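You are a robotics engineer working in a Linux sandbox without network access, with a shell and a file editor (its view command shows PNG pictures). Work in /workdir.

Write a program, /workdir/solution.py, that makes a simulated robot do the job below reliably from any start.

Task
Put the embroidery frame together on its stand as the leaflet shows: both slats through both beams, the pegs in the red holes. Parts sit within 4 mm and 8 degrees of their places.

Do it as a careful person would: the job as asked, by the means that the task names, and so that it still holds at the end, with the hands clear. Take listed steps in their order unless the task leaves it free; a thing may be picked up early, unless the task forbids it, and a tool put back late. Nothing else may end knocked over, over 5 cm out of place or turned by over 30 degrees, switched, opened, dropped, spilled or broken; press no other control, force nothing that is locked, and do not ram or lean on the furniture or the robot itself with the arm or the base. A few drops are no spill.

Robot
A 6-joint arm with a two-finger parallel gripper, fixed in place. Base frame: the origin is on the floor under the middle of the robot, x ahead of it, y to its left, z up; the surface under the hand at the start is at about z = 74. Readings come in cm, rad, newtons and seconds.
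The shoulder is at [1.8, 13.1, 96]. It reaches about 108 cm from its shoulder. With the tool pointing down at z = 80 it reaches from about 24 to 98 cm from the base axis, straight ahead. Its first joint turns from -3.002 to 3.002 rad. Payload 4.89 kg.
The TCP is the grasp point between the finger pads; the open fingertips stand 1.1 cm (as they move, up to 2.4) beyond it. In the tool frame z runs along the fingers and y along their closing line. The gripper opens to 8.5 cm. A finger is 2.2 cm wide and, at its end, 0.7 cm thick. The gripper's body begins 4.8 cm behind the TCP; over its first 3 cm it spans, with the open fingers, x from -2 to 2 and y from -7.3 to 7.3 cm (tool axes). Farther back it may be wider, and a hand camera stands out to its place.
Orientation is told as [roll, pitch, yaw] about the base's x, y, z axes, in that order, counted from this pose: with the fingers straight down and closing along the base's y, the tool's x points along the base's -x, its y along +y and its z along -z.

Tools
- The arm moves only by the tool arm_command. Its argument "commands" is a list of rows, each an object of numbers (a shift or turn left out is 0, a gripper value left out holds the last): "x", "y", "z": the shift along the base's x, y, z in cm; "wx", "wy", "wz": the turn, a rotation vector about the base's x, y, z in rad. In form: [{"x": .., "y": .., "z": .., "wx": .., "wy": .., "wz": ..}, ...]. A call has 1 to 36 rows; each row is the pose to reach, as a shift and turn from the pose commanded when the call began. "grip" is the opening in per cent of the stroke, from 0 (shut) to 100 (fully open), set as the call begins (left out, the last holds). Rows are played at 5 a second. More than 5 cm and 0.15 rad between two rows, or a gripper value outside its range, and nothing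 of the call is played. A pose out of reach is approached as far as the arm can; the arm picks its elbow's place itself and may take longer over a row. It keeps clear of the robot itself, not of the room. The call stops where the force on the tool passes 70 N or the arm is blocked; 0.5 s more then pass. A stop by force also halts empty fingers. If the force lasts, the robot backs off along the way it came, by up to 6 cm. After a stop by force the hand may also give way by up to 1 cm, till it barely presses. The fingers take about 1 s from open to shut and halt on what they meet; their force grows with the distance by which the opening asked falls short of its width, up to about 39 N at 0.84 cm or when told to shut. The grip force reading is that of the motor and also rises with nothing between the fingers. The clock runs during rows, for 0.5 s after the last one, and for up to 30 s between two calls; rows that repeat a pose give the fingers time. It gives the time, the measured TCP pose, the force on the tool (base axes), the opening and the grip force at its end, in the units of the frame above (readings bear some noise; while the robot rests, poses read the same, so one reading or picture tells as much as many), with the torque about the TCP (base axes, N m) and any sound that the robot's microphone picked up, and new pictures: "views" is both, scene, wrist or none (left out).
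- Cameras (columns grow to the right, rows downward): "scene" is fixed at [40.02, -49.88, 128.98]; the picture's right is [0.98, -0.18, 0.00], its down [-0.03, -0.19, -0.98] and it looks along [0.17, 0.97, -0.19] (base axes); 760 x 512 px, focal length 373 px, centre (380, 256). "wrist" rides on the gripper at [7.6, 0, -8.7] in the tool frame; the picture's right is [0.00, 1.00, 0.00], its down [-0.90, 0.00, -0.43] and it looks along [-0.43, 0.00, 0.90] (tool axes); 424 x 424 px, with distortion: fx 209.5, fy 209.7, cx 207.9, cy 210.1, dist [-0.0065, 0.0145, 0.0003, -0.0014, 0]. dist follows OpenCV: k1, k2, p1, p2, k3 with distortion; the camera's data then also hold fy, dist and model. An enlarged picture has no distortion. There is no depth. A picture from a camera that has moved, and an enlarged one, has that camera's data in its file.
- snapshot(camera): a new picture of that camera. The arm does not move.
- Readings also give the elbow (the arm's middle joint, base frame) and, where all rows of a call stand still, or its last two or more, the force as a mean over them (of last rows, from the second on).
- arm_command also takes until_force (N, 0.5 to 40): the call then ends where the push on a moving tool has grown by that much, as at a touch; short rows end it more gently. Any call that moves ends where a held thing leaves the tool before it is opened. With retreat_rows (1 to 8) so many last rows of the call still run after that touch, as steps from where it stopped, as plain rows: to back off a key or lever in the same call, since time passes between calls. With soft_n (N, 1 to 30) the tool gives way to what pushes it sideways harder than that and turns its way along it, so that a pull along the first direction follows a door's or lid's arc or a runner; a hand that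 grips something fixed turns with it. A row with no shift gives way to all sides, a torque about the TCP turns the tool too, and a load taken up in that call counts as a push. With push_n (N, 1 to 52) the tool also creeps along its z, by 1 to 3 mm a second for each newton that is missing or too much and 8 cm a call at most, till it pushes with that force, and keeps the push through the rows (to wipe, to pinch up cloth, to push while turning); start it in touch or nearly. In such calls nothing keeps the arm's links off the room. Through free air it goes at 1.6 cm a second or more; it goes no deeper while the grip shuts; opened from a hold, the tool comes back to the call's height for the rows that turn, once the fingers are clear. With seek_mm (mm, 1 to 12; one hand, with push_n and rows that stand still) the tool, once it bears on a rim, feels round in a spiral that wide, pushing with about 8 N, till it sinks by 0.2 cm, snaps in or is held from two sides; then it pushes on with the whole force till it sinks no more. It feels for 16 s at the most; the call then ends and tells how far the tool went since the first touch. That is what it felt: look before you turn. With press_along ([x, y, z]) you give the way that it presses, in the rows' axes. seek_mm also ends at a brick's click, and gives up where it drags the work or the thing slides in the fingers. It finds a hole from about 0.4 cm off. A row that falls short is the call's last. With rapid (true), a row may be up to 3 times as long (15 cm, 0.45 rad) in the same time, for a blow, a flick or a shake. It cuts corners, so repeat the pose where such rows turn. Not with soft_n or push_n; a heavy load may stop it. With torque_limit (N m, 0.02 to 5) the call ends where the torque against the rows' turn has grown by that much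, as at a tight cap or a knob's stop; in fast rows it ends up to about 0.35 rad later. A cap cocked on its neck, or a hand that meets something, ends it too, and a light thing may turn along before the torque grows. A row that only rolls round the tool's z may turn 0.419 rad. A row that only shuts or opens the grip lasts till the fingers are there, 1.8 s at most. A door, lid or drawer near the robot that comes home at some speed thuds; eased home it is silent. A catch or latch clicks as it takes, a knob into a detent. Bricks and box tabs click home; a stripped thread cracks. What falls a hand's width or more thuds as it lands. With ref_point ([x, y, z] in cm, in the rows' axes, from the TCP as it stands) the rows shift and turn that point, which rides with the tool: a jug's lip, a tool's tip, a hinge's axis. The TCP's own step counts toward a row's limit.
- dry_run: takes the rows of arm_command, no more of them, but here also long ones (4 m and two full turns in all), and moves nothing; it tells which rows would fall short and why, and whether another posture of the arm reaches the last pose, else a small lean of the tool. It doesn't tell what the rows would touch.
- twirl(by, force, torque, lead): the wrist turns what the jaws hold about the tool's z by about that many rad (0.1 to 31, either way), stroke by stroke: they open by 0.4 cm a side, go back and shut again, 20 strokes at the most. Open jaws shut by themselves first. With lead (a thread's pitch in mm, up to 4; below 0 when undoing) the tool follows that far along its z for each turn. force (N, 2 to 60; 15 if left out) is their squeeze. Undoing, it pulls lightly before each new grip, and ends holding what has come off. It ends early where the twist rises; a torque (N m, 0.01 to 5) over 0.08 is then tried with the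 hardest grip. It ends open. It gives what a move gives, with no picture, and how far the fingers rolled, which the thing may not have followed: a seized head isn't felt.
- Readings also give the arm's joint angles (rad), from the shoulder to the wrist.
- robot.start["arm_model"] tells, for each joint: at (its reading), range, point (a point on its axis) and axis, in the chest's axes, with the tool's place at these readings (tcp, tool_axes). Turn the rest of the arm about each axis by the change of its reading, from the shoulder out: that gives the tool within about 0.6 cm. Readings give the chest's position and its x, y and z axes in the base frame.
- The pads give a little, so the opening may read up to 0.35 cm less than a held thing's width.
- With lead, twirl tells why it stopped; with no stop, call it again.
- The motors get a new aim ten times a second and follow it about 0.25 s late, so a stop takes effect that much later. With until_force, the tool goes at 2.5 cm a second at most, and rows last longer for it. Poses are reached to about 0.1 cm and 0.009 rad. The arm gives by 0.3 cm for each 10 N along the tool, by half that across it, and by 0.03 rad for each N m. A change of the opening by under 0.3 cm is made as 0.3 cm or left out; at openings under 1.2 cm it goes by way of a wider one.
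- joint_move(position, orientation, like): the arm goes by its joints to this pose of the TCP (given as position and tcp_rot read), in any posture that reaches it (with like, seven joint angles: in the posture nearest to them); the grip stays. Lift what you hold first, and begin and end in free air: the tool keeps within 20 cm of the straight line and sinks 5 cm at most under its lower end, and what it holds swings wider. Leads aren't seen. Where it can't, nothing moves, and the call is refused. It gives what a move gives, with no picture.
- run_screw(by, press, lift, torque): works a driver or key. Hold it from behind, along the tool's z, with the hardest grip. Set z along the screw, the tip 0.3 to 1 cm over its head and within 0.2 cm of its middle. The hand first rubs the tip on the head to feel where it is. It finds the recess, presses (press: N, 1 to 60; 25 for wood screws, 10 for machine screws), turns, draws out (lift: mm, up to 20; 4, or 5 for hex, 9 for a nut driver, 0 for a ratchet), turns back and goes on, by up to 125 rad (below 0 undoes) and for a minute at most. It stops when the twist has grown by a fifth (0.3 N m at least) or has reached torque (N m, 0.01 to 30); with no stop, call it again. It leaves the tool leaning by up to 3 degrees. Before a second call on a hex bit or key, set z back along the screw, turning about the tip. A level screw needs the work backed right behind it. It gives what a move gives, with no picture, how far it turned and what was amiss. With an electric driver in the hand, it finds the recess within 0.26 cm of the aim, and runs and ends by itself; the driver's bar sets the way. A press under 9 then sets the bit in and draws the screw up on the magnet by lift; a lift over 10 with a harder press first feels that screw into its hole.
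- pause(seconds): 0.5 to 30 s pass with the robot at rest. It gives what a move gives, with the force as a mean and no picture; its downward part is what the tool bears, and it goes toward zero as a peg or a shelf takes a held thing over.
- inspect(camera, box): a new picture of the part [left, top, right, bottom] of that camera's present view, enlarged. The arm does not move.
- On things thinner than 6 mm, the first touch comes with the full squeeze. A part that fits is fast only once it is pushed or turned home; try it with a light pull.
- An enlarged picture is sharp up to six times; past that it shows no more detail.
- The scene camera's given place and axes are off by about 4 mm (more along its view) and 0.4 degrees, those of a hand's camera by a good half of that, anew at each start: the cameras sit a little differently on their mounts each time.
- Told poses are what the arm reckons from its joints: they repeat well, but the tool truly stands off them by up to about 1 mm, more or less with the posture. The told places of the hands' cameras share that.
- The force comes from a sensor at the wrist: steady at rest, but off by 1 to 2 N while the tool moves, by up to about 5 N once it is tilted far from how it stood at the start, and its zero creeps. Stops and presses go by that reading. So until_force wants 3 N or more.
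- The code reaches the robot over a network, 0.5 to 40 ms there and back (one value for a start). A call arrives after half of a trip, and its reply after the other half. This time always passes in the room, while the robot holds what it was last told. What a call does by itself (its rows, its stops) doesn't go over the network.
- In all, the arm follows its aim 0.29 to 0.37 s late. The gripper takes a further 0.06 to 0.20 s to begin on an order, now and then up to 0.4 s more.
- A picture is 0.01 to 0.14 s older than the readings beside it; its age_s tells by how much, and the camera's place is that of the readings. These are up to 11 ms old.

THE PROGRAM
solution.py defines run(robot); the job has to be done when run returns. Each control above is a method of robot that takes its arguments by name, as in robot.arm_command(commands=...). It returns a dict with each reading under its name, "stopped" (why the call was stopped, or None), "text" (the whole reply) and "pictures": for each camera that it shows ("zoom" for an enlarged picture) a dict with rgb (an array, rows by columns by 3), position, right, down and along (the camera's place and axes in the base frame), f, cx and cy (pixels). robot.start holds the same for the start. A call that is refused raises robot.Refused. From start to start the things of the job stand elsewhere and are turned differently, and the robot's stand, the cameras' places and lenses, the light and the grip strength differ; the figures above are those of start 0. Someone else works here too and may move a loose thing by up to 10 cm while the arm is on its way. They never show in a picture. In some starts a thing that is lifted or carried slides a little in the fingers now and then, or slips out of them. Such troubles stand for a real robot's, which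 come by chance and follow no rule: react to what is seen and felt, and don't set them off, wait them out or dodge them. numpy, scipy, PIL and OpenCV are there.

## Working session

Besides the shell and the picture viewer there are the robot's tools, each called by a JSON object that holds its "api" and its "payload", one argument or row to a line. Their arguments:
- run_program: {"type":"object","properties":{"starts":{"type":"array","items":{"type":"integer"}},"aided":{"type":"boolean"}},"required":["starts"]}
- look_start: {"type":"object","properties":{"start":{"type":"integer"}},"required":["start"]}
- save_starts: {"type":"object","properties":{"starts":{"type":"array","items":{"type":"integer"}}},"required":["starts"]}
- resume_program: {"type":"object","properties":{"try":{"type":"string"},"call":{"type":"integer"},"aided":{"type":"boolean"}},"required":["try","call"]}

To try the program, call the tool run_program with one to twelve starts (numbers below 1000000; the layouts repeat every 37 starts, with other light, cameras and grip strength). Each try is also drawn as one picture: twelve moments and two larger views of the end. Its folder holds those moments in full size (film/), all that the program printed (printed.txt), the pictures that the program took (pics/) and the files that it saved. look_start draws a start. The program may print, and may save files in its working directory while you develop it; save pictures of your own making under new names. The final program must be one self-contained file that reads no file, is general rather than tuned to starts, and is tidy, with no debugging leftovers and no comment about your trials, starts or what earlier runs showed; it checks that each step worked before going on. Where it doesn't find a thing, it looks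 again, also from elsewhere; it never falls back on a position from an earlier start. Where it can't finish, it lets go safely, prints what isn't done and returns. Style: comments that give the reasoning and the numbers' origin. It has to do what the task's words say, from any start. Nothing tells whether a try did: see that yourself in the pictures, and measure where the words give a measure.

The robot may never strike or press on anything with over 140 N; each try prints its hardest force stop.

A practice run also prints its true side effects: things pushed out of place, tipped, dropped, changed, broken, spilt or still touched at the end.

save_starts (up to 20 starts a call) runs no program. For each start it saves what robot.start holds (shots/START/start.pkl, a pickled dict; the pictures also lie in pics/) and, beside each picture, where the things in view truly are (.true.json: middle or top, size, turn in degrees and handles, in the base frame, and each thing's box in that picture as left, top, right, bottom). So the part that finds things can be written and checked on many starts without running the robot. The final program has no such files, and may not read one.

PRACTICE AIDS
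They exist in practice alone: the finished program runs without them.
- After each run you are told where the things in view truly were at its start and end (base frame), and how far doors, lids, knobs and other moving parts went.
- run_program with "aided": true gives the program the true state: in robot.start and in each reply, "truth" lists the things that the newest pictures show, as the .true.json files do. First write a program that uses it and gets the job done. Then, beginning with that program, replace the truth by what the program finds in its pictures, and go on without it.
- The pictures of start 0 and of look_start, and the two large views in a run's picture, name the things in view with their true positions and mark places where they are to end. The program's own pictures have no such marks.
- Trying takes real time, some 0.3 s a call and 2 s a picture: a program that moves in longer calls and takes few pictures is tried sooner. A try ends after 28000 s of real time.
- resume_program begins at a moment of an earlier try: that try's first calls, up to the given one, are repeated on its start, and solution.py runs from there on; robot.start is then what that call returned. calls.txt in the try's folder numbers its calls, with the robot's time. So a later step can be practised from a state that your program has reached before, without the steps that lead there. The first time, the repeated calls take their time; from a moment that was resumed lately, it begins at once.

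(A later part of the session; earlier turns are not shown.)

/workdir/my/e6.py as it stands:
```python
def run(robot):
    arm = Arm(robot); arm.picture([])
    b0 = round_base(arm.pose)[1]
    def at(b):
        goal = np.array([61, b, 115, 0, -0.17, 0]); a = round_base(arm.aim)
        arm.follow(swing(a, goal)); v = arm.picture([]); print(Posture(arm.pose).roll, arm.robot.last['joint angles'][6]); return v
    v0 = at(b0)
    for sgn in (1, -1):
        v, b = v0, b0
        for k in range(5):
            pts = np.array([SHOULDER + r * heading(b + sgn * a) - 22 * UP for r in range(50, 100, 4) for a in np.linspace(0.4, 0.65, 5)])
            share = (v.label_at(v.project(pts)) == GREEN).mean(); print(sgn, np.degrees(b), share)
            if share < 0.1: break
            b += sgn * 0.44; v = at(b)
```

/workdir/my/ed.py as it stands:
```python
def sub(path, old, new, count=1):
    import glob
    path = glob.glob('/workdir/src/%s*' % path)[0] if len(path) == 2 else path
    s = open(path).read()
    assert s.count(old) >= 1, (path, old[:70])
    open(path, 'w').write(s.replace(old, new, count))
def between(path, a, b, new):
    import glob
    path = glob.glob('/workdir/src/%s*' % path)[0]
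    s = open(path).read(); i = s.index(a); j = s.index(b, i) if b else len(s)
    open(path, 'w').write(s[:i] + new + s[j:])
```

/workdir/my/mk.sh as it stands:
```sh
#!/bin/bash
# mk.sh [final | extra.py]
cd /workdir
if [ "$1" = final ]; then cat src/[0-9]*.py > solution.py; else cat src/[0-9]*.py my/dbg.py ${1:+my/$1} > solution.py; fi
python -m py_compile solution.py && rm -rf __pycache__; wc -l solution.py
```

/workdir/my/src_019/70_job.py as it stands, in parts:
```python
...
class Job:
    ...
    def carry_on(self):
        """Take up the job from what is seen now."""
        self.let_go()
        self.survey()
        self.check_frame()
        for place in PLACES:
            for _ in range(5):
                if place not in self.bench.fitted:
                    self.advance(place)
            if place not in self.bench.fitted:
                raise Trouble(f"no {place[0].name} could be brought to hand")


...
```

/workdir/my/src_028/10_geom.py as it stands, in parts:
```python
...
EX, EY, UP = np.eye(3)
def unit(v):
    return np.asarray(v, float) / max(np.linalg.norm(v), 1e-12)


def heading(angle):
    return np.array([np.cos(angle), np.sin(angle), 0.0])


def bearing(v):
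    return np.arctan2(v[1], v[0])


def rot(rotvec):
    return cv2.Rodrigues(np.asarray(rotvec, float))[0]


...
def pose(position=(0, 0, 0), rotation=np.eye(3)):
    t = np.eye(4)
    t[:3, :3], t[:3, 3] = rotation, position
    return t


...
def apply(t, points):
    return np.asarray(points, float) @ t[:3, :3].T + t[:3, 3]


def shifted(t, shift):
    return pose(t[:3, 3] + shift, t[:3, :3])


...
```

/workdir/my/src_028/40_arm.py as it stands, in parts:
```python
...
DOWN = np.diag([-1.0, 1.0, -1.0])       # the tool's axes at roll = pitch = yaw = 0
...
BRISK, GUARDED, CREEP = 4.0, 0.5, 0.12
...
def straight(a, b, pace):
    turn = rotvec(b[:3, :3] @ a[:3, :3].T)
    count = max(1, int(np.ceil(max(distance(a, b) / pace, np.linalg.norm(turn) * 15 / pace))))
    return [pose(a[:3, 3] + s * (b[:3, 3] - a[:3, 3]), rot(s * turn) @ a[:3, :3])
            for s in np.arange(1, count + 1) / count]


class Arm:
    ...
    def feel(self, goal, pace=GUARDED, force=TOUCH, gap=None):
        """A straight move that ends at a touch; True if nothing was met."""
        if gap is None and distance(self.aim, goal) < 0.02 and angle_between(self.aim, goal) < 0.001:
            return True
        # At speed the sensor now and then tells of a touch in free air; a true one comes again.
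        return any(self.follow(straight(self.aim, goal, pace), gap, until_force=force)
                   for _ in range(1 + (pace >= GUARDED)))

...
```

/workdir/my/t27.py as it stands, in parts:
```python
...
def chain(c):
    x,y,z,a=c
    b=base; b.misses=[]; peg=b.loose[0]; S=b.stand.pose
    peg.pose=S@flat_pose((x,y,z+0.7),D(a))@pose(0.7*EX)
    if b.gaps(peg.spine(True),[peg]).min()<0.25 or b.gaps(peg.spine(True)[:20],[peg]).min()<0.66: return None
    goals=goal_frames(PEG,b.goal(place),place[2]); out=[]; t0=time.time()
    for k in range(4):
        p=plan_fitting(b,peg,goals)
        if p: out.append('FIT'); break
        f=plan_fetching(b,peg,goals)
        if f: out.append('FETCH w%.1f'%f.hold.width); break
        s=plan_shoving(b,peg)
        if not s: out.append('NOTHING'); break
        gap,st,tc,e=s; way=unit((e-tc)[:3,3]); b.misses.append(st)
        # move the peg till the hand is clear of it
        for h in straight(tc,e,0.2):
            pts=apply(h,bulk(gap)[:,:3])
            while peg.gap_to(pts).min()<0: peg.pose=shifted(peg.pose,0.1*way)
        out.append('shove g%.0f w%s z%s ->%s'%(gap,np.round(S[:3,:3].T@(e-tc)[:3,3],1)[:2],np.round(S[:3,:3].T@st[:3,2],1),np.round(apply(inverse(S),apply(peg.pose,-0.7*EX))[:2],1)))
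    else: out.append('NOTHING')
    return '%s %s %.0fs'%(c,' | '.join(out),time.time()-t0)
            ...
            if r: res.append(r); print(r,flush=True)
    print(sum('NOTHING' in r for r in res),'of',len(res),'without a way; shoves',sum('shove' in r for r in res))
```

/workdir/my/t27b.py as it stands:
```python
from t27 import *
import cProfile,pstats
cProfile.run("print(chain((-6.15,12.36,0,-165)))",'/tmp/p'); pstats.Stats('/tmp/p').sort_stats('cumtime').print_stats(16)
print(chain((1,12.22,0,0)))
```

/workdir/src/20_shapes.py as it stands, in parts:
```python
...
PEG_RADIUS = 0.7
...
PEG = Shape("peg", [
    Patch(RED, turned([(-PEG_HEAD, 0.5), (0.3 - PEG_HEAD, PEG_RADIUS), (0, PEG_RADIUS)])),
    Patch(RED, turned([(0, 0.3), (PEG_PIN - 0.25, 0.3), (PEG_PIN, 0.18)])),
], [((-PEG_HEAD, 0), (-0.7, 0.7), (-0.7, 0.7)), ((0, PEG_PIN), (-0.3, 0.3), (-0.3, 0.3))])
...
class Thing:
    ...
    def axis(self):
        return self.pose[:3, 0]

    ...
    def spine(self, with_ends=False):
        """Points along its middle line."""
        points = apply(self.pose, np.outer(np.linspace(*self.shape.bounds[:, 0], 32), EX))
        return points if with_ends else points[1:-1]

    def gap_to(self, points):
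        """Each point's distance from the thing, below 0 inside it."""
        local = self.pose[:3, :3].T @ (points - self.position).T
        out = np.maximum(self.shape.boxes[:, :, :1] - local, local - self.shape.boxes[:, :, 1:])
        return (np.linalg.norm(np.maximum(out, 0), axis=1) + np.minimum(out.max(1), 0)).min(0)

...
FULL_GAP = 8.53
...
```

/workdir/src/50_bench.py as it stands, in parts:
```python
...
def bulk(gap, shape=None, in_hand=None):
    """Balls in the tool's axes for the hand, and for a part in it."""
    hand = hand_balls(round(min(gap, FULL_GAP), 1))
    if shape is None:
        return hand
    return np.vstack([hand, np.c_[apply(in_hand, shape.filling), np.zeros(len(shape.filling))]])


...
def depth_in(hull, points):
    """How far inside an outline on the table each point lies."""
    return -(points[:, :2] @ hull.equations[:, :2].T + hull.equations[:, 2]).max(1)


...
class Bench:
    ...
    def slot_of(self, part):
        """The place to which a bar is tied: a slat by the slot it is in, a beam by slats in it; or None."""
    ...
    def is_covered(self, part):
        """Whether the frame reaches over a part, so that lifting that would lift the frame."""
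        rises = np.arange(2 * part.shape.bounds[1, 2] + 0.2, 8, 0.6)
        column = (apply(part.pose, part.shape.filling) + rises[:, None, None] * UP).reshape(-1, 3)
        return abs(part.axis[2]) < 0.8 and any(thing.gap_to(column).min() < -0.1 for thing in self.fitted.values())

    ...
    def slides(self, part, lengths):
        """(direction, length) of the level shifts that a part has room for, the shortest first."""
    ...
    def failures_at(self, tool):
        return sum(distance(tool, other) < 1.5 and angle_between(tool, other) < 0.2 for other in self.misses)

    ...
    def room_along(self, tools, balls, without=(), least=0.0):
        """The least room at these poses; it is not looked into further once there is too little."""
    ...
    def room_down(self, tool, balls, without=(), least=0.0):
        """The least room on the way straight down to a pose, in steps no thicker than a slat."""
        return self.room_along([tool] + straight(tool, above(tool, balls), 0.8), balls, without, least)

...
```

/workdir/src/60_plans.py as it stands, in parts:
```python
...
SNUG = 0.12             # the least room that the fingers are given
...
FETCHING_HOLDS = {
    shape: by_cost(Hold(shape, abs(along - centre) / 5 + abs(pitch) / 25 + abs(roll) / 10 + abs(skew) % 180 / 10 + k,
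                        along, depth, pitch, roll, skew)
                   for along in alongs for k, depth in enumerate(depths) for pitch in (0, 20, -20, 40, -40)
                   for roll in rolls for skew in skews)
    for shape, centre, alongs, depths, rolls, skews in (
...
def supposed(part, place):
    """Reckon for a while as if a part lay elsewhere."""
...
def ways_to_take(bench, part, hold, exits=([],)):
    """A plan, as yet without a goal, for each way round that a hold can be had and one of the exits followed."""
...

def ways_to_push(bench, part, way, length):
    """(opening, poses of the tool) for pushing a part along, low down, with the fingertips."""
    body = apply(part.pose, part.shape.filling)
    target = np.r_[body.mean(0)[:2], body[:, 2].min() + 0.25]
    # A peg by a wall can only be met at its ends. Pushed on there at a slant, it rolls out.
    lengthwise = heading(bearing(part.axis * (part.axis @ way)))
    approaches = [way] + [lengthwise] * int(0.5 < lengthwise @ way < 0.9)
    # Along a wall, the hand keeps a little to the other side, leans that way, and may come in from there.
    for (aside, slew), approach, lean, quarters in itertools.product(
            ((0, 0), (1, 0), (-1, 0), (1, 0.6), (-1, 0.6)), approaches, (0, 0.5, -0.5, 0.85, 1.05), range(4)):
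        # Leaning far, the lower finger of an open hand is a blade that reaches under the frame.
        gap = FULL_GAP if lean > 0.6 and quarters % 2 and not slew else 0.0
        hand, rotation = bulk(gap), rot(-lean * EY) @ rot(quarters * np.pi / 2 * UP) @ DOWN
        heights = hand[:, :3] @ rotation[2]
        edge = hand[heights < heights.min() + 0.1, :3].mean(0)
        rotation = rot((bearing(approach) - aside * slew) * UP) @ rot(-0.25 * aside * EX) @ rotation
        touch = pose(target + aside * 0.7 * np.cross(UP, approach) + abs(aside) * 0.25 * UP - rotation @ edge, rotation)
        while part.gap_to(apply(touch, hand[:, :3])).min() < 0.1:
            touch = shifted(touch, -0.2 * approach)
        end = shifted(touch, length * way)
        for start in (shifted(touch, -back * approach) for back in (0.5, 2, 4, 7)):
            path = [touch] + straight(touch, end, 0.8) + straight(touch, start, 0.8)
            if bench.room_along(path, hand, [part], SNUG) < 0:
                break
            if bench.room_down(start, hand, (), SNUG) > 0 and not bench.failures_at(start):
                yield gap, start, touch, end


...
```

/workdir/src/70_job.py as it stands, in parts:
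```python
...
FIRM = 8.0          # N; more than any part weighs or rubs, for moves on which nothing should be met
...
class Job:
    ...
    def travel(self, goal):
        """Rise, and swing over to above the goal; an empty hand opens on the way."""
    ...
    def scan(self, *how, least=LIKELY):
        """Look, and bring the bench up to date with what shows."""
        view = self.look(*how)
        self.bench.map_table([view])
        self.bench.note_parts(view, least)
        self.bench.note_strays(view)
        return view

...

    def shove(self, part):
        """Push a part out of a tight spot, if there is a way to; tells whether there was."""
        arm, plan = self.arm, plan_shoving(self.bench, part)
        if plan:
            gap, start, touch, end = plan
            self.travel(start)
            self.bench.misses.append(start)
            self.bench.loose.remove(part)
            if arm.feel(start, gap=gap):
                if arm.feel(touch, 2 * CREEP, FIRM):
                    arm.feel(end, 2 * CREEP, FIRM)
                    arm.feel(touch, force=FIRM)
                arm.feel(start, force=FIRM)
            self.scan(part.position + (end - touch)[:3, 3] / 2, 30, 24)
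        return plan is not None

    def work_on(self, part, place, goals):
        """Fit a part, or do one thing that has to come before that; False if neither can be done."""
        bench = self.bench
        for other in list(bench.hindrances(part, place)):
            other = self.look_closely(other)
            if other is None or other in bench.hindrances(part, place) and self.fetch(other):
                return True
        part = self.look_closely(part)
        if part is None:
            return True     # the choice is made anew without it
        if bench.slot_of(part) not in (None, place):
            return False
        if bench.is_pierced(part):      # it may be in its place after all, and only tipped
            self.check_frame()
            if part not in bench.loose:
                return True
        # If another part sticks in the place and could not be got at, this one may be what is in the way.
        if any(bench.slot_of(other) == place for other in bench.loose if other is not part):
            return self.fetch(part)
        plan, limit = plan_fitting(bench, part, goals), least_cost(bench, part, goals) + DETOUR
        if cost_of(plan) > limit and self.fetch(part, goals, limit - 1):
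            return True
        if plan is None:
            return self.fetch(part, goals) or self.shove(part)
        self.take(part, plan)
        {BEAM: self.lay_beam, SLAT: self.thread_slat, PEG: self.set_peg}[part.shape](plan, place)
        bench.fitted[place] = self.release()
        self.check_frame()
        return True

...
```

```bash
cd /workdir && pkill -f t27.py; python - <<'E'
import sys; sys.path.insert(0,'my')
from ed import *
between('60','def ways_to_push',None,'''# The hand comes down at start, goes on to near, sinks by press or till it touches, and makes its stroke.
Shove = collections.namedtuple("Shove", "gap start near press stroke")


def leaning(toward, lean, quarters, roll=0.0):
    """The tool's axes when the fingers lean toward a bearing, and are turned by so many quarters."""
    return rot(toward * UP) @ rot(roll * EX) @ rot(-lean * EY) @ rot(quarters * np.pi / 2 * UP) @ DOWN


def lowest_edge(rotation, hand):
    points = hand[:, :3] @ rotation.T
    return points[points[:, 2] < points[:, 2].min() + 0.1]


def ways_in(bench, part, hand, near, way, backs):
    """Poses behind near, to which the hand can come down and from which it can slide in."""
    for start in (shifted(near, -back * way) for back in backs):
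        if bench.room_along(straight(near, start, 0.8), hand, [part], SNUG) < 0:
            break
        if bench.room_down(start, hand, (), SNUG) > 0 and not bench.failures_at(start):
            yield start


def ways_to_push(bench, part, way, length):
    """Shoves that push a part straight along, low down, with the fingertips."""
    body = apply(part.pose, part.shape.filling)
    target = np.r_[body.mean(0)[:2], body[:, 2].min() + 0.25]
    for aside, lean, quarters in itertools.product((0, 1, -1), (0, 0.5, -0.5, 0.85, 1.05), range(4)):
        # Leaning far, the lower finger of an open hand is a blade that reaches under the frame.
        gap = FULL_GAP if lean > 0.6 and quarters % 2 else 0.0
        hand, rotation = bulk(gap), leaning(bearing(way), lean, quarters)
        edge = lowest_edge(rotation, hand).mean(0) @ rotation
        # Along a wall, the hand keeps a little to the other side and leans that way.
        rotation = leaning(bearing(way), lean, quarters, -0.25 * aside)
        near = pose(target + aside * 0.7 * np.cross(UP, way) + abs(aside) * 0.25 * UP - rotation @ edge, rotation)
        while part.gap_to(apply(near, hand[:, :3])).min() < 0.1:
            near = shifted(near, -0.2 * way)
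        if bench.room_along([near] + straight(near, shifted(near, length * way), 0.8), hand, [part], SNUG) > 0:
            for start in ways_in(bench, part, hand, near, way, (0.5, 2, 4, 7)):
                yield Shove(gap, start, near, 0.0, length * way)


def ways_to_roll(bench, peg):
    """A peg at a wall leaves no room behind it; shoves that roll it out under the fingertips, like a pencil."""
    hand, press, side = bulk(0.0), 0.6, heading(bearing(peg.axis) + np.pi / 2)
    gaps = [bench.gaps(peg.spine() + k * 1.5 * side, [peg]).min() for k in (-1, 0, 1)]
    way = side * np.sign(gaps[2] - gaps[0])
    if max(gaps) < gaps[1] + 0.5 or depth_in(bench.table, peg.spine() + 3 * way).min() < 4:
        return
    # It rolls half as far as the fingers go, till it is at their rear edge; so that should be well behind it.
    for behind, lean, along, eighths, quarters in itertools.product(
            (1.0, 0.45, 0.1), (0, 0.5, 0.85, 1.05), (-1.5, -0.6, -2.4), range(8), range(4)):
        toward = bearing(way) + eighths * np.pi / 4
        rotation = leaning(toward, lean, quarters)
        edge = lowest_edge(rotation, hand)
        top = apply(peg.pose, along * EX) + (PEG_RADIUS + press / 2) * UP
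        near = pose(top - edge.mean(0) - (behind + ((edge - edge.mean(0)) @ way).min()) * way, rotation)
        stroke = (2 * behind + 1.5) * way
        path = [shifted(near, k * stroke - low * UP) for k in (0, 0.5, 1) for low in (press, 0)]
        if bench.room_along(path, hand, [peg], SNUG) > 0:
            for start in ways_in(bench, peg, hand, near, heading(toward), (0, 2, 4, 7)):
                yield Shove(0.0, start, near, press, stroke)


def plan_shoving(bench, part):
    """For a part that the fingers cannot get round: a shove that frees it, or at least shifts it; or None."""
    best = next(ways_to_roll(bench, part), None) if part.shape is PEG and abs(part.axis[2]) < 0.3 else None
    for way, length in bench.slides(part, () if best or bench.slot_of(part) else (1.2, 2.2, 3.5, 6, 10)):
        if depth_in(bench.table, part.spine() + length * way).min() > 4:
            push = next(ways_to_push(bench, part, way, length), None)
            best = push or best
            with supposed(part, shifted(part.pose, (length - 0.7) * way)):
                if push and not bench.is_covered(part) and any(
                        any(ways_to_take(bench, part, hold)) for hold in FETCHING_HOLDS[part.shape][:60]):
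                    return push
    return best


''')
between('70','    def shove(self','    def work_on','''    def shove(self, part):
        """Push or roll a part out of a tight spot, if there is a way to; tells whether there was."""
        arm, plan = self.arm, plan_shoving(self.bench, part)
        if plan:
            self.travel(plan.start)
            self.bench.misses.append(plan.start)
            self.bench.loose.remove(part)
            if arm.feel(plan.start, gap=plan.gap):
                if arm.feel(plan.near, 2 * CREEP, FIRM):
                    arm.feel(shifted(plan.near, -plan.press * UP), CREEP)
                    arm.feel(shifted(arm.aim, plan.stroke), 2 * CREEP, FIRM)
                    arm.feel(shifted(arm.aim, (plan.near[2, 3] - arm.aim[2, 3]) * UP), CREEP, FIRM)
                    arm.feel(plan.near, force=FIRM)
                arm.feel(plan.start, force=FIRM)
            self.scan(part.position + plan.stroke / 2, 30, 24)
        return plan is not None

''')
s=open('my/t27.py').read()
i=s.index("        gap,st,tc,e=s"); j=s.index("        out.append('shove")
s=s[:i]+"""        gap,st,tc=s.gap,s.start,s.near; e=shifted(tc,s.stroke); way=unit(s.stroke); b.misses.append(st)
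        if s.press: peg.pose=shifted(peg.pose,s.stroke/2-0.35*way)
        for h in straight(tc,e,0.2) if not s.press else ():
            pts=apply(h,bulk(gap)[:,:3])
            while peg.gap_to(pts).min()<0: peg.pose=shifted(peg.pose,0.1*way)
"""+s[j:].replace("'shove g%.0f w%s","('roll' if s.press else 'push')+' g%.0f w%s").replace("'shove' in r","' g' in r").replace("range(4)","range(5)")
s=s.replace("for k in range(4)","for k in range(5)")
open('my/t27.py','w').write(s)
E
my/mk.sh; cd my; export OMP_NUM_THREADS=1 OPENBLAS_NUM_THREADS=1; time timeout 300 python t27b.py | cut -c1-230 | grep -v "lib:\|method"; nohup python t27.py edge > e27_edge.txt 2>&1 &
```

```text
2204 solution.py
(-6.15, 12.36, 0, -165) roll g0 w[-0.6  2.3] z[-0.5 -0.1 -0.9] ->[-6.4 13.2] | FETCH w1.4 11s
Thu Dec 24 23:04:23 2026    /tmp/p

         3742612 function calls (3741229 primitive calls) in 11.368 seconds

   Ordered by: cumulative time
   List reduced from 244 to 16 due to restriction <16>

   ncalls  tottime  percall  cumtime  percall filename:lineno(function)
        1    0.000    0.000   11.367   11.367 <string>:1(<module>)
        1    0.000    0.000   11.367   11.367 /workdir/my/t27.py:7(chain)


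(1, 12.22, 0, 0) roll g0 w[-0.   2.4] z[ 0. -0. -1.] ->[ 1.  13.1] | FETCH w4.6 6s
real	0m21.484s
user	0m17.648s
sys	0m0.248s
```

{"api": "resume_program", "payload": {
  "try": "028_start108",
  "call": 372
}}

```text
start 108: the program ran to its end; ended at 1248 s after 134 calls; force stops 0; side effects: none; picture: runs/030_start108/film.png
truly, at the start (base frame, cm): frame stand middle [57.0, 56.7, 76.6], turned -45.0 degrees; frame beam middle [43.2, 66.3, 75.6], turned 136.0 degrees; frame beam middle [42.0, 77.8, 75.6], turned -56.0 degrees; frame slat middle [76.5, 30.0, 76.3], turned -64.0 degrees; frame slat middle [83.7, 33.6, 76.3], turned -64.0 degrees; frame peg middle [20.9, 75.4, 74.7], turned -133.0 degrees; frame peg middle [19.5, 84.3, 74.7], turned -7.0 degrees; frame peg middle [40.9, 94.3, 74.7], turned -175.0 degrees; frame peg middle [28.2, 64.5, 74.7], turned -124.0 degrees; slat rest middle [80.1, 31.8, 74.9], turned -64.0 degrees
truly, at the end (base frame, cm): frame stand middle [56.8, 56.9, 76.6], turned -45.0 degrees; frame beam middle [50.7, 62.9, 79.6], turned 135.0 degrees; frame beam middle [62.7, 50.9, 79.6], turned -45.0 degrees; frame slat middle [51.0, 51.2, 79.5], turned 135.0 degrees; frame slat middle [62.5, 62.5, 79.5], turned 135.0 degrees; frame peg middle [55.4, 46.9, 80.6], turned 46.0 degrees; frame peg middle [46.6, 55.6, 80.6], turned -151.0 degrees; frame peg middle [66.8, 58.1, 80.6], turned 11.0 degrees; frame peg middle [58.2, 66.9, 80.6], turned -11.0 degrees; slat rest middle [80.1, 31.8, 74.9], turned -64.0 degrees; frame leaflet middle [85.7, 82.4, 87.3], turned -41.0 degrees
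#71 Looking again, for the fingers did not close on the peg.
#134 The frame is put together.
```

```bash
cd /workdir/my && grep -E "shove|== take|>>>>|fit look_closely peg|close_on|take<|measure" ../runs/030_start108/dbg.txt | sed 's/gap /g/; s/TOUCH.*/TOUCH/' | cut -c1-190 | head -70; cat e27_edge.txt | cut -c1-200 | sed 's/g0 //g'
```

```text
    fit look_closely peg q0.84 [43.39 60.72 74.7 ] y-120.47 t[0. 0.] moved [0. 0. 0.] [ 0. -0.  0.]
    fit look_closely peg q0.85 [43.4  60.72 74.7 ] y-120.17 t[0. 0.] moved [0.   0.01 0.  ] [ 0.  -0.   0.3]
    fit look_closely peg q0.88 [43.37 60.72 74.7 ] y-120.24 t[0. 0.] moved [-0.  0.  0.] [ 0.   -0.    0.05]
    fit look_closely peg q0.87 [43.4  60.71 74.7 ] y-119.73 t[-0.  0.] moved [-0.    0.04  0.  ] [0.   0.   0.51]
 #43 t999 travel<shove<work_on r26 [44.82, 64.58, 87.84] g8.53 F[0.2, -1.2, 0.8] 
 #44 t1004 shove<work_on<advance r21 [44.83, 64.54, 78.21] g0.00 F[-0.3, -1.1, 1.2] 
 #45 t1006 shove<work_on<advance r10 [43.88, 62.89, 78.2] g0.00 F[-0.3, -1.0, 1.4] 
 #46 t1008 shove<work_on<advance r6 [43.86, 62.88, 77.65] g0.00 F[-0.2, -1.2, 2.0] 
 #47 t1011 shove<work_on<advance r12 [41.77, 64.05, 77.64] g0.00 F[0.1, -1.4, 1.3] 
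 #48 t1013 shove<work_on<advance r6 [41.81, 64.06, 78.22] g0.00 F[-0.1, -1.3, 0.8] 
 #49 t1015 shove<work_on<advance r6 [43.83, 62.78, 78.2] g0.00 F[-0.3, -1.2, 1.0] 
 #50 t1017 shove<work_on<advance r6 [44.83, 64.5, 78.25] g0.00 F[-0.5, -1.3, 1.0] 
 #53 picture look<scan<shove
    fit look_closely peg q0.96 [43.11 60.78 74.7 ] y-118.06 t[ 0. -0.] moved [-0.  0.  0.] [-0.   -0.    0.11]
 #56 t1039 travel<shove<work_on r16 [44.38, 63.44, 87.87] g8.53 F[-0.2, -1.2, 1.6] 
 #57 t1044 shove<work_on<advance r21 [44.36, 63.45, 78.24] g0.00 F[-0.2, -1.3, 1.6] 
 #58 t1046 shove<work_on<advance r6 [44.38, 63.47, 77.66] g0.00 F[-0.1, -1.6, 1.3] 
 #59 t1050 shove<work_on<advance r16 [41.33, 65.06, 77.66] g0.00 F[0.1, -1.5, 1.0] 
 #60 t1051 shove<work_on<advance r6 [41.33, 65.14, 78.2] g0.00 F[0.0, -1.3, 0.7] 
 #61 t1054 shove<work_on<advance r9 [44.42, 63.45, 78.22] g0.00 F[-0.2, -1.1, 1.1] 
 #64 picture look<scan<shove
    fit look_closely peg q0.98 [42.12 61.23 74.7 ] y-119.28 t[ 0. -0.] moved [0. 0. 0.] [-0.   -0.    0.01]
== take peg at [42.12 61.23 74.7 ] y-119.28 t[0. 0.] cost 5.0 along -2.5 fingers [ 0.34  0.11 -0.93] g2.4 goal [33.53 66.53 74.7 ] y33.14 t[0. 0.]
 #67 t1069 travel<take<fetch r3 [43.34, 63.91, 86.51] g8.53 F[-0.1, -1.4, 1.2] 
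 #68 picture measure<take<fetch
    fit measure peg q0.95 [41.99 61.33 74.7 ] y-122.43 t[0. 0.] moved [-0.03 -0.17 -0.  ] [ 0.   -0.   -3.15]
 #69 t1074 take<fetch<work_on r20 [43.33, 63.98, 77.13] g2.39 F[-0.1, -1.3, 1.3] 
 #70 picture measure<take<fetch
    fit measure peg q0.75 [42.09 61.25 74.7 ] y-119.55 t[ 0. -0.] moved [ 0.01  0.13 -0.  ] [-0.   -0.    2.87]
 #71 t1076 close_on<take<fetch r2 [43.4, 64.11, 77.63] g0.00 F[0.0, -0.4, 10.9] mean force: [0.0, -0.5, 6.04]
>>>> Looking again, for the fingers did not close on the peg.
    fit look_closely peg q0.98 [42.33 61.   74.7 ] y-118.16 t[0. 0.] moved [0. 0. 0.] [ 0.   -0.    0.04]
 #90 t1126 travel<shove<work_on r15 [43.57, 63.66, 87.86] g8.48 F[0.1, -1.4, 1.2] 
 #91 t1131 shove<work_on<advance r21 [43.65, 63.7, 78.23] g0.00 F[0.1, -1.3, 1.2] 
 #92 t1133 shove<work_on<advance r6 [43.65, 63.7, 77.68] g0.00 F[0.0, -1.5, 2.6] 
 #93 t1136 shove<work_on<advance r16 [40.55, 65.28, 77.63] g0.00 F[0.2, -1.7, 1.0] 
 #94 t1138 shove<work_on<advance r6 [40.54, 65.25, 78.22] g0.00 F[0.0, -1.6, 0.8] 
 #95 t1141 shove<work_on<advance r9 [43.62, 63.68, 78.23] g0.00 F[-0.2, -1.1, 1.1] 
 #98 picture look<scan<shove
    fit look_closely peg q0.98 [41.24 61.54 74.7 ] y-118.02 t[ 0. -0.] moved [ 0.  0. -0.] [-0.   -0.    0.04]
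== take peg at [41.24 61.54 74.7 ] y-118.02 t[0. 0.] cost 4.8 along -2.5 fingers [ 0.34  0.   -0.94] g2.4 goal [33.53 66.53 74.7 ] y33.14 t[0. 0.]
 #101 t1157 travel<take<fetch r3 [42.63, 64.13, 85.94] g8.48 F[-0.1, -1.2, 1.1] 
 #102 picture measure<take<fetch
    fit measure peg q1.00 [41.13 61.62 74.7 ] y-119.86 t[0. 0.] moved [-0.03 -0.14 -0.  ] [ 0.   -0.   -1.84]
 #103 t1162 take<fetch<work_on r20 [42.61, 64.19, 76.86] g2.39 F[-0.2, -1.3, 1.2] 
 #104 picture measure<take<fetch
    fit measure peg q0.97 [40.96 61.7  74.7 ] y-124.13 t[0. 0.] moved [ 0.02 -0.19 -0.  ] [ 0.   -0.   -4.27]
 #105 t1164 close_on<take<fetch r2 [42.61, 64.19, 76.86] g1.35 F[-0.3, -1.2, 1.0] mean force: [-0.24, -1.24, 1.17]
 #106 t1165 bring<take<fetch r5 [42.6, 64.18, 77.15] g1.35 F[-0.1, -1.1, 0.8] 
 #107 picture measure<gauge<take
    fit measure peg q0.75 [41.24 61.51 74.99] y-117.78 t[ 0.01 -0.11] moved [ 0.02  0.02 -0.  ] [-0.   -0.    0.14]
 #108 t1167 bring<take<fetch r7 [40.38, 65.43, 77.13] g1.35 F[0.1, -1.5, 0.7] 
 #109 picture measure<gauge<take
    fit measure peg q1.00 [39.21 62.71 74.97] y-112.90 t[-0.   -0.11] moved [-0.04  0.19 -0.  ] [-0.   -0.    4.88]
    fit look_closely peg q0.93 [33.61 66.57 74.7 ] y33.11 t[0. 0.] moved [ 0. -0. -0.] [ 0.   -0.   -0.01]
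== take peg at [33.61 66.57 74.7 ] y33.11 t[0. 0.] cost 1.1 along -2.0 fingers [ 0.77  0.   -0.64] g3.0 goal [58.16 66.81 79.95] y-43.20 t[-90.   0.]
 #118 t1209 travel<take<work_on r33 [31.07, 64.94, 86.02] g8.53 F[-0.4, -0.4, -1.0] 
 #119 picture measure<take<work_on
    fit measure peg q0.99 [33.58 66.55 74.7 ] y33.03 t[-0.  0.] moved [-0.04 -0.   -0.  ] [ 0.    0.   -0.09]
 #120 t1214 take<work_on<advance r20 [31.05, 64.93, 76.57] g2.99 F[-0.3, -0.3, -0.4] 
 #121 picture measure<take<work_on
    fit measure peg q1.00 [33.54 66.54 74.7 ] y33.14 t[-0.  0.] moved [-0.04  0.02 -0.  ] [0.   0.   0.11]
 #122 t1216 close_on<take<work_on r2 [31.05, 64.92, 76.57] g1.35 F[-0.4, -0.4, -0.5] mean force: [-0.39, -0.34, -0.45]
 #126 picture measure<gauge<set_peg
    fit measure peg q0.95 [58.14 66.84 82.43] y89.57 t[-89.74   0.19] moved [-0.01 -0.01 -0.  ] [0.   0.   0.15]
>>>> The frame is put together.
(-13, 12.22, 0, 0) roll w[0.  2.4] z[ 0.5 -0.  -0.9] ->[-13.   13.1] | roll w[0.  3.5] z[ 0. -0. -1.] ->[-13.   14.5] | FETCH w1.4 10s
(-13, 12.22, 0, 180) roll w[0.  2.4] z[ 0.9 -0.  -0.5] ->[-13.   13.1] | roll w[0.  3.5] z[ 0.6 -0.6 -0.5] ->[-13.   14.5] | FETCH w1.4 17s
(-13, 12.36, 0, -165) roll w[-0.6  2.3] z[ 0.7 -0.4 -0.7] ->[-13.2  13.2] | roll w[-0.9  3.4] z[ 0.4 -0.2 -0.9] ->[-13.6  14.5] | FETCH w1.4 13s
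(-13, 12.36, 0, -15) FETCH w1.4 4s
(-11, 12.22, 0, 0) roll w[0.  1.7] z[ 0.6 -0.6 -0.5] ->[-11.   12.7] | roll w[0.  2.4] z[ 0.5 -0.5 -0.7] ->[-11.   13.6] | FETCH w1.4 15s
(-11, 12.22, 0, 180) roll w[0.  1.7] z[ 0.6 -0.6 -0.5] ->[-11.   12.7] | roll w[0.  2.4] z[ 0.5 -0.5 -0.7] ->[-11.   13.6] | roll w[0.  3.5] z[ 0.5 -0.  -0.9] ->[-11.  15.] | FETCH w1.4 23s
(-11, 12.36, 0, -165) roll w[-0.6  2.3] z[ 0.7 -0.4 -0.7] ->[-11.2  13.2] | roll w[-0.9  3.4] z[ 0.7 -0.4 -0.7] ->[-11.6  14.5] | FETCH w1.4 16s
(-11, 12.36, 0, -15) roll w[0.6 2.3] z[ 0.5 -0.1 -0.9] ->[-10.8  13.2] | FETCH w1.4 9s
(-9.5, 12.22, 0, 0) roll w[0.  1.7] z[ 0.6 -0.6 -0.5] ->[-9.5 12.7] | roll w[0.  2.4] z[ 0.5 -0.5 -0.7] ->[-9.5 13.6] | roll w[0.  3.5] z[ 0.5 -0.  -0.9] ->[-9.5 15. ] | FETCH w1.4 14s
(-9.5, 12.22, 0, 180) roll w[0.  1.7] z[ 0.6 -0.6 -0.5] ->[-9.5 12.7] | roll w[0.  2.4] z[ 0.6 -0.6 -0.5] ->[-9.5 13.6] | roll w[0.  3.5] z[ 0.8 -0.  -0.7] ->[-9.5 15. ] | FETCH w4.6 28s
(-9.5, 12.36, 0, -165) roll w[-0.4  1.6] z[ 0.7 -0.4 -0.7] ->[-9.6 12.8] | roll w[-0.6  2.3] z[ 0.7 -0.4 -0.7] ->[-9.8 13.7] | roll w[-0.9  3.4] z[ 0.7 -0.4 -0.7] ->[-10.2  15. ] | FETCH w4.6
(-9.5, 12.36, 0, -15) roll w[0.6 2.3] z[ 0.5 -0.1 -0.9] ->[-9.3 13.2] | roll w[0.9 3.4] z[ 0.5 -0.1 -0.9] ->[-8.9 14.5] | FETCH w1.4 16s
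(-8, 12.22, 0, 0) roll w[0.  1.7] z[ 0.6 -0.6 -0.5] ->[-8.  12.7] | FETCH w4.6 15s
(-8, 12.22, 0, 180) push g9 w[3.5 0. ] z[ 0.8 -0.2 -0.6] ->[-4.7 12.2] | roll w[0.  2.4] z[ 0. -0. -1.] ->[-4.7 13.1] | roll w[0.  3.5] z[ 0. -0. -1.] ->[-4.7 14.5] | FETCH w1.4 38s
(-8, 12.36, 0, -165) NOTHING 9s
(-8, 12.36, 0, -15) roll w[0.6 2.3] z[ 0.7 -0.2 -0.7] ->[-7.8 13.2] | roll w[0.9 3.4] z[ 0.7 -0.2 -0.7] ->[-7.4 14.5] | FETCH w4.6 21s
(-6.15, 12.22, 0, 0) roll w[0.  2.4] z[-0.5 -0.  -0.9] ->[-6.2 13.1] | roll w[0.  3.5] z[-0.5 -0.  -0.9] ->[-6.2 14.5] | FETCH w1.4 15s
(-6.15, 12.22, 0, 180) roll w[0.  2.4] z[-0.5 -0.  -0.9] ->[-6.2 13.1] | roll w[0.  3.5] z[-0.5 -0.  -0.9] ->[-6.1 14.5] | FETCH w1.4 13s
(-6.15, 12.36, 0, -165) roll w[-0.6  2.3] z[-0.5 -0.1 -0.9] ->[-6.4 13.2] | FETCH w1.4 15s
(-6.15, 12.36, 0, -15) NOTHING 9s
(-4.5, 12.22, 0, 0) roll w[0.  2.4] z[-0.5 -0.  -0.9] ->[-4.5 13.1] | roll w[-0.   3.5] z[-0.5 -0.  -0.9] ->[-4.5 14.5] | FETCH w1.4 10s
(-4.5, 12.22, 0, 180) roll w[0.  2.4] z[ 0. -0. -1.] ->[-4.5 13.1] | roll w[0.  3.5] z[ 0. -0. -1.] ->[-4.5 14.5] | FETCH w1.4 9s
(-4.5, 12.36, 0, -165) roll w[-0.6  2.3] z[ 0. -0. -1.] ->[-4.7 13.2] | FETCH w1.4 13s
(-4.5, 12.36, 0, -15) roll w[0.4 1.6] z[-0.4 -0.2 -0.9] ->[-4.4 12.8] | roll w[0.6 2.3] z[-0.4 -0.2 -0.9] ->[-4.2 13.7] | roll w[0.9 3.4] z[-0.4 -0.2 -0.9] ->[-3.8 15. ] | FETCH w1.4 18s
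(-2, 12.22, 0, 0) roll w[-0.   2.4] z[ 0. -0. -1.] ->[-2.  13.1] | roll w[-0.   3.5] z[ 0. -0. -1.] ->[-2.  14.5] | FETCH w1.4 9s
(-2, 12.22, 0, 180) roll w[-0.   2.4] z[ 0. -0. -1.] ->[-2.  13.1] | roll w[0.  3.5] z[ 0. -0. -1.] ->[-2.  14.5] | FETCH w1.4 8s
(-2, 12.36, 0, -165) roll w[-0.6  2.3] z[ 0. -0. -1.] ->[-2.2 13.2] | FETCH w1.4 10s
(-2, 12.36, 0, -15) roll w[0.6 2.3] z[ 0. -0. -1.] ->[-1.8 13.2] | roll w[0.9 3.4] z[ 0. -0. -1.] ->[-1.4 14.5] | FETCH w1.4 7s
(1, 12.22, 0, 0) roll w[-0.   2.4] z[ 0. -0. -1.] ->[ 1.  13.1] | FETCH w4.6 6s
(1, 12.22, 0, 180) roll w[-0.   2.4] z[ 0. -0. -1.] ->[ 1.  13.1] | FETCH w4.6 6s
(1, 12.36, 0, -165) roll w[-0.6  2.3] z[ 0. -0. -1.] ->[ 0.8 13.2] | FETCH w4.6 7s
(1, 12.36, 0, -15) roll w[0.6 2.3] z[ 0. -0. -1.] ->[ 1.2 13.2] | FETCH w1.4 5s
(5, 12.22, 0, 0) roll w[-0.   2.4] z[ 0. -0. -1.] ->[ 5.  13.1] | roll w[-0.   3.5] z[ 0. -0. -1.] ->[ 5.  14.5] | FETCH w1.4 8s
(5, 12.22, 0, 180) roll w[-0.   2.4] z[ 0.5 -0.  -0.9] ->[ 5.  13.1] | roll w[0.  3.5] z[ 0.5 -0.  -0.9] ->[ 5.  14.5] | FETCH w1.4 8s
(5, 12.36, 0, -165) roll w[-0.4  1.6] z[ 0.7 -0.4 -0.7] ->[ 4.9 12.8] | roll w[-0.6  2.3] z[ 0.7 -0.4 -0.7] ->[ 4.7 13.7] | roll w[-0.9  3.4] z[ 0.4 -0.2 -0.9] ->[ 4.3 15. ] | FETCH w4.6 10s
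(5, 12.36, 0, -15) roll w[0.6 2.3] z[ 0.5 -0.1 -0.9] ->[ 5.2 13.2] | FETCH w1.4 5s
(8, 12.22, 0, 0) FETCH w4.6 2s
(8, 12.22, 0, 180) FETCH w4.6 3s
(8, 12.36, 0, -165) NOTHING 6s
(8, 12.36, 0, -15) roll w[0.4 1.6] z[ 0.4 -0.8 -0.5] ->[ 8.1 12.8] | roll w[0.6 2.3] z[ 0.4 -0.8 -0.5] ->[ 8.3 13.7] | FETCH w1.4 7s
(11, 12.22, 0, 0) NOTHING 7s
(11, 12.22, 0, 180) NOTHING 7s
(11, 12.36, 0, -165) NOTHING 6s
(11, 12.36, 0, -15) NOTHING 6s
(-13, -12.22, 0, 0) roll w[-0.  -2.4] z[ 0.5 -0.  -0.9] ->[-13.  -13.1] | roll w[-0.  -3.5] z[ 0. -0. -1.] ->[-13.  -14.5] | FIT 6s
(-13, -12.22, 0, -180) roll w[-0.  -2.4] z[ 0.9 -0.  -0.5] ->[-13.  -13.1] | roll w[-0.  -3.5] z[ 0.6  0.6 -0.5] ->[-13.  -14.5] | FETCH w1.4 9s
(-13, -12.36, 0, 165) roll w[-0.6 -2.3] z[ 0.7  0.4 -0.7] ->[-13.2 -13.2] | roll w[-0.9 -3.4] z[ 0.4  0.2 -0.9] ->[-13.6 -14.5] | FETCH w1.4 10s
(-13, -12.36, 0, 15) FETCH w1.4 3s
(-11, -12.22, 0, 0) roll w[-0.  -1.7] z[ 0.6  0.6 -0.5] ->[-11.  -12.7] | roll w[-0.  -2.4] z[ 0.5  0.5 -0.7] ->[-11.  -13.6] | FETCH w1.4 14s
(-11, -12.22, 0, -180) roll w[-0.  -1.7] z[ 0.6  0.6 -0.5] ->[-11.  -12.7] | roll w[-0.  -2.4] z[ 0.5  0.5 -0.7] ->[-11.  -13.6] | roll w[-0.  -3.5] z[ 0.5 -0.  -0.9] ->[-11. -15.] | FETCH w1
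(-11, -12.36, 0, 165) roll w[-0.6 -2.3] z[ 0.7  0.4 -0.7] ->[-11.2 -13.2] | roll w[-0.9 -3.4] z[ 0.7  0.4 -0.7] ->[-11.6 -14.5] | FETCH w1.4 24s
(-11, -12.36, 0, 15) roll w[ 0.6 -2.3] z[ 0.5  0.1 -0.9] ->[-10.8 -13.2] | FETCH w1.4 7s
(-9.5, -12.22, 0, 0) roll w[-0.  -1.7] z[ 0.6  0.6 -0.5] ->[ -9.5 -12.7] | roll w[-0.  -2.4] z[ 0.5  0.5 -0.7] ->[ -9.5 -13.6] | roll w[-0.  -3.5] z[ 0.5 -0.  -0.9] ->[ -9.5 -15. ] | FIT 16s
(-9.5, -12.22, 0, -180) roll w[-0.  -1.7] z[ 0.6  0.6 -0.5] ->[ -9.5 -12.7] | roll w[-0.  -2.4] z[ 0.6  0.6 -0.5] ->[ -9.5 -13.6] | roll w[-0.  -3.5] z[ 0.8 -0.  -0.7] ->[ -9.5 -15. ] | FETCH
(-9.5, -12.36, 0, 165) roll w[-0.4 -1.6] z[ 0.7  0.4 -0.7] ->[ -9.6 -12.8] | roll w[-0.6 -2.3] z[ 0.7  0.4 -0.7] ->[ -9.8 -13.7] | roll w[-0.9 -3.4] z[ 0.7  0.4 -0.7] ->[-10.2 -15. ] | FETCH 
(-9.5, -12.36, 0, 15) roll w[ 0.6 -2.3] z[ 0.5  0.1 -0.9] ->[ -9.3 -13.2] | roll w[ 0.9 -3.4] z[ 0.5  0.1 -0.9] ->[ -8.9 -14.5] | FIT 15s
(-8, -12.22, 0, 0) roll w[-0.  -1.7] z[ 0.6  0.6 -0.5] ->[ -8.  -12.7] | FETCH w4.6 17s
(-8, -12.22, 0, -180) push g9 w[3.5 0. ] z[ 0.8  0.2 -0.6] ->[ -4.7 -12.2] | roll w[-0.  -2.4] z[ 0. -0. -1.] ->[ -4.7 -13.1] | roll w[ 0.  -3.5] z[ 0. -0. -1.] ->[ -4.7 -14.5] | FETCH w1.4 34s
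(-8, -12.36, 0, 165) NOTHING 18s
(-8, -12.36, 0, 15) roll w[ 0.6 -2.3] z[ 0.7  0.2 -0.7] ->[ -7.8 -13.2] | roll w[ 0.9 -3.4] z[ 0.7  0.2 -0.7] ->[ -7.4 -14.5] | FETCH w4.6 16s
(-6.15, -12.22, 0, 0) roll w[-0.  -2.4] z[-0.5 -0.  -0.9] ->[ -6.2 -13.1] | roll w[ 0.  -3.5] z[-0.5 -0.  -0.9] ->[ -6.2 -14.5] | roll w[-0.  -3.5] z[-0.5 -0.  -0.9] ->[ -6.2 -15.9] | FETCH w
(-6.15, -12.22, 0, -180) roll w[-0.  -2.4] z[-0.5 -0.  -0.9] ->[ -6.2 -13.1] | roll w[ 0.  -3.5] z[-0.5 -0.  -0.9] ->[ -6.2 -14.5] | FETCH w1.4 18s
(-6.15, -12.36, 0, 165) roll w[-0.6 -2.3] z[-0.5  0.1 -0.9] ->[ -6.4 -13.2] | FETCH w1.4 16s
(-6.15, -12.36, 0, 15) NOTHING 18s
(-4.5, -12.22, 0, 0) roll w[ 0.  -2.4] z[-0.5 -0.  -0.9] ->[ -4.5 -13.1] | roll w[-0.  -3.5] z[-0.5 -0.  -0.9] ->[ -4.5 -14.5] | FETCH w1.4 21s
(-4.5, -12.22, 0, -180) roll w[-0.  -2.4] z[ 0. -0. -1.] ->[ -4.5 -13.1] | roll w[ 0.  -3.5] z[ 0. -0. -1.] ->[ -4.5 -14.5] | FETCH w1.4 18s
(-4.5, -12.36, 0, 165) roll w[-0.6 -2.3] z[ 0. -0. -1.] ->[ -4.7 -13.2] | FETCH w1.4 12s
(-4.5, -12.36, 0, 15) roll w[ 0.4 -1.6] z[-0.4  0.2 -0.9] ->[ -4.4 -12.8] | roll w[ 0.6 -2.3] z[-0.4  0.2 -0.9] ->[ -4.2 -13.7] | roll w[ 0.9 -3.4] z[-0.4  0.2 -0.9] ->[ -3.8 -15. ] | FETCH w
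(-2, -12.22, 0, 0) roll w[-0.  -2.4] z[ 0. -0. -1.] ->[ -2.  -13.1] | roll w[-0.  -3.5] z[ 0. -0. -1.] ->[ -2.  -14.5] | FETCH w1.4 12s
(-2, -12.22, 0, -180) roll w[ 0.  -2.4] z[ 0. -0. -1.] ->[ -2.  -13.1] | roll w[-0.  -3.5] z[ 0. -0. -1.] ->[ -2.  -14.5] | FETCH w1.4 10s
(-2, -12.36, 0, 165) roll w[-0.6 -2.3] z[ 0. -0. -1.] ->[ -2.2 -13.2] | FETCH w1.4 7s
(-2, -12.36, 0, 15) roll w[ 0.6 -2.3] z[ 0. -0. -1.] ->[ -1.8 -13.2] | roll w[ 0.9 -3.4] z[ 0. -0. -1.] ->[ -1.4 -14.5] | FETCH w1.4 14s
(1, -12.22, 0, 0) roll w[ 0.  -2.4] z[ 0. -0. -1.] ->[  1.  -13.1] | FETCH w4.6 8s
(1, -12.22, 0, -180) roll w[ 0.  -2.4] z[ 0. -0. -1.] ->[  1.  -13.1] | FETCH w4.6 11s
(1, -12.36, 0, 165) roll w[-0.6 -2.3] z[ 0. -0. -1.] ->[  0.8 -13.2] | FETCH w4.6 11s
(1, -12.36, 0, 15) roll w[ 0.6 -2.3] z[ 0. -0. -1.] ->[  1.2 -13.2] | FETCH w1.4 11s
(5, -12.22, 0, 0) roll w[ 0.  -2.4] z[ 0. -0. -1.] ->[  5.  -13.1] | roll w[-0.  -3.5] z[ 0. -0. -1.] ->[  5.  -14.5] | FETCH w1.4 9s
(5, -12.22, 0, -180) roll w[ 0.  -2.4] z[ 0.5 -0.  -0.9] ->[  5.  -13.1] | roll w[-0.  -3.5] z[ 0.5 -0.  -0.9] ->[  5.  -14.5] | FETCH w1.4 13s
(5, -12.36, 0, 165) roll w[-0.6 -2.3] z[ 0.7  0.4 -0.7] ->[  4.8 -13.2] | roll w[-0.9 -3.4] z[ 0.7  0.4 -0.7] ->[  4.4 -14.5] | FETCH w1.4 12s
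(5, -12.36, 0, 15) roll w[ 0.6 -2.3] z[ 0.5  0.1 -0.9] ->[  5.2 -13.2] | FETCH w1.4 7s
(8, -12.22, 0, 0) roll w[ 0.  -1.7] z[ 0.6  0.6 -0.5] ->[  8.  -12.7] | FETCH w4.6 8s
(8, -12.22, 0, -180) push g9 w[3.5 0. ] z[ 0.8  0.2 -0.6] ->[ 11.3 -12.2] | NOTHING 24s
(8, -12.36, 0, 165) NOTHING 11s
```

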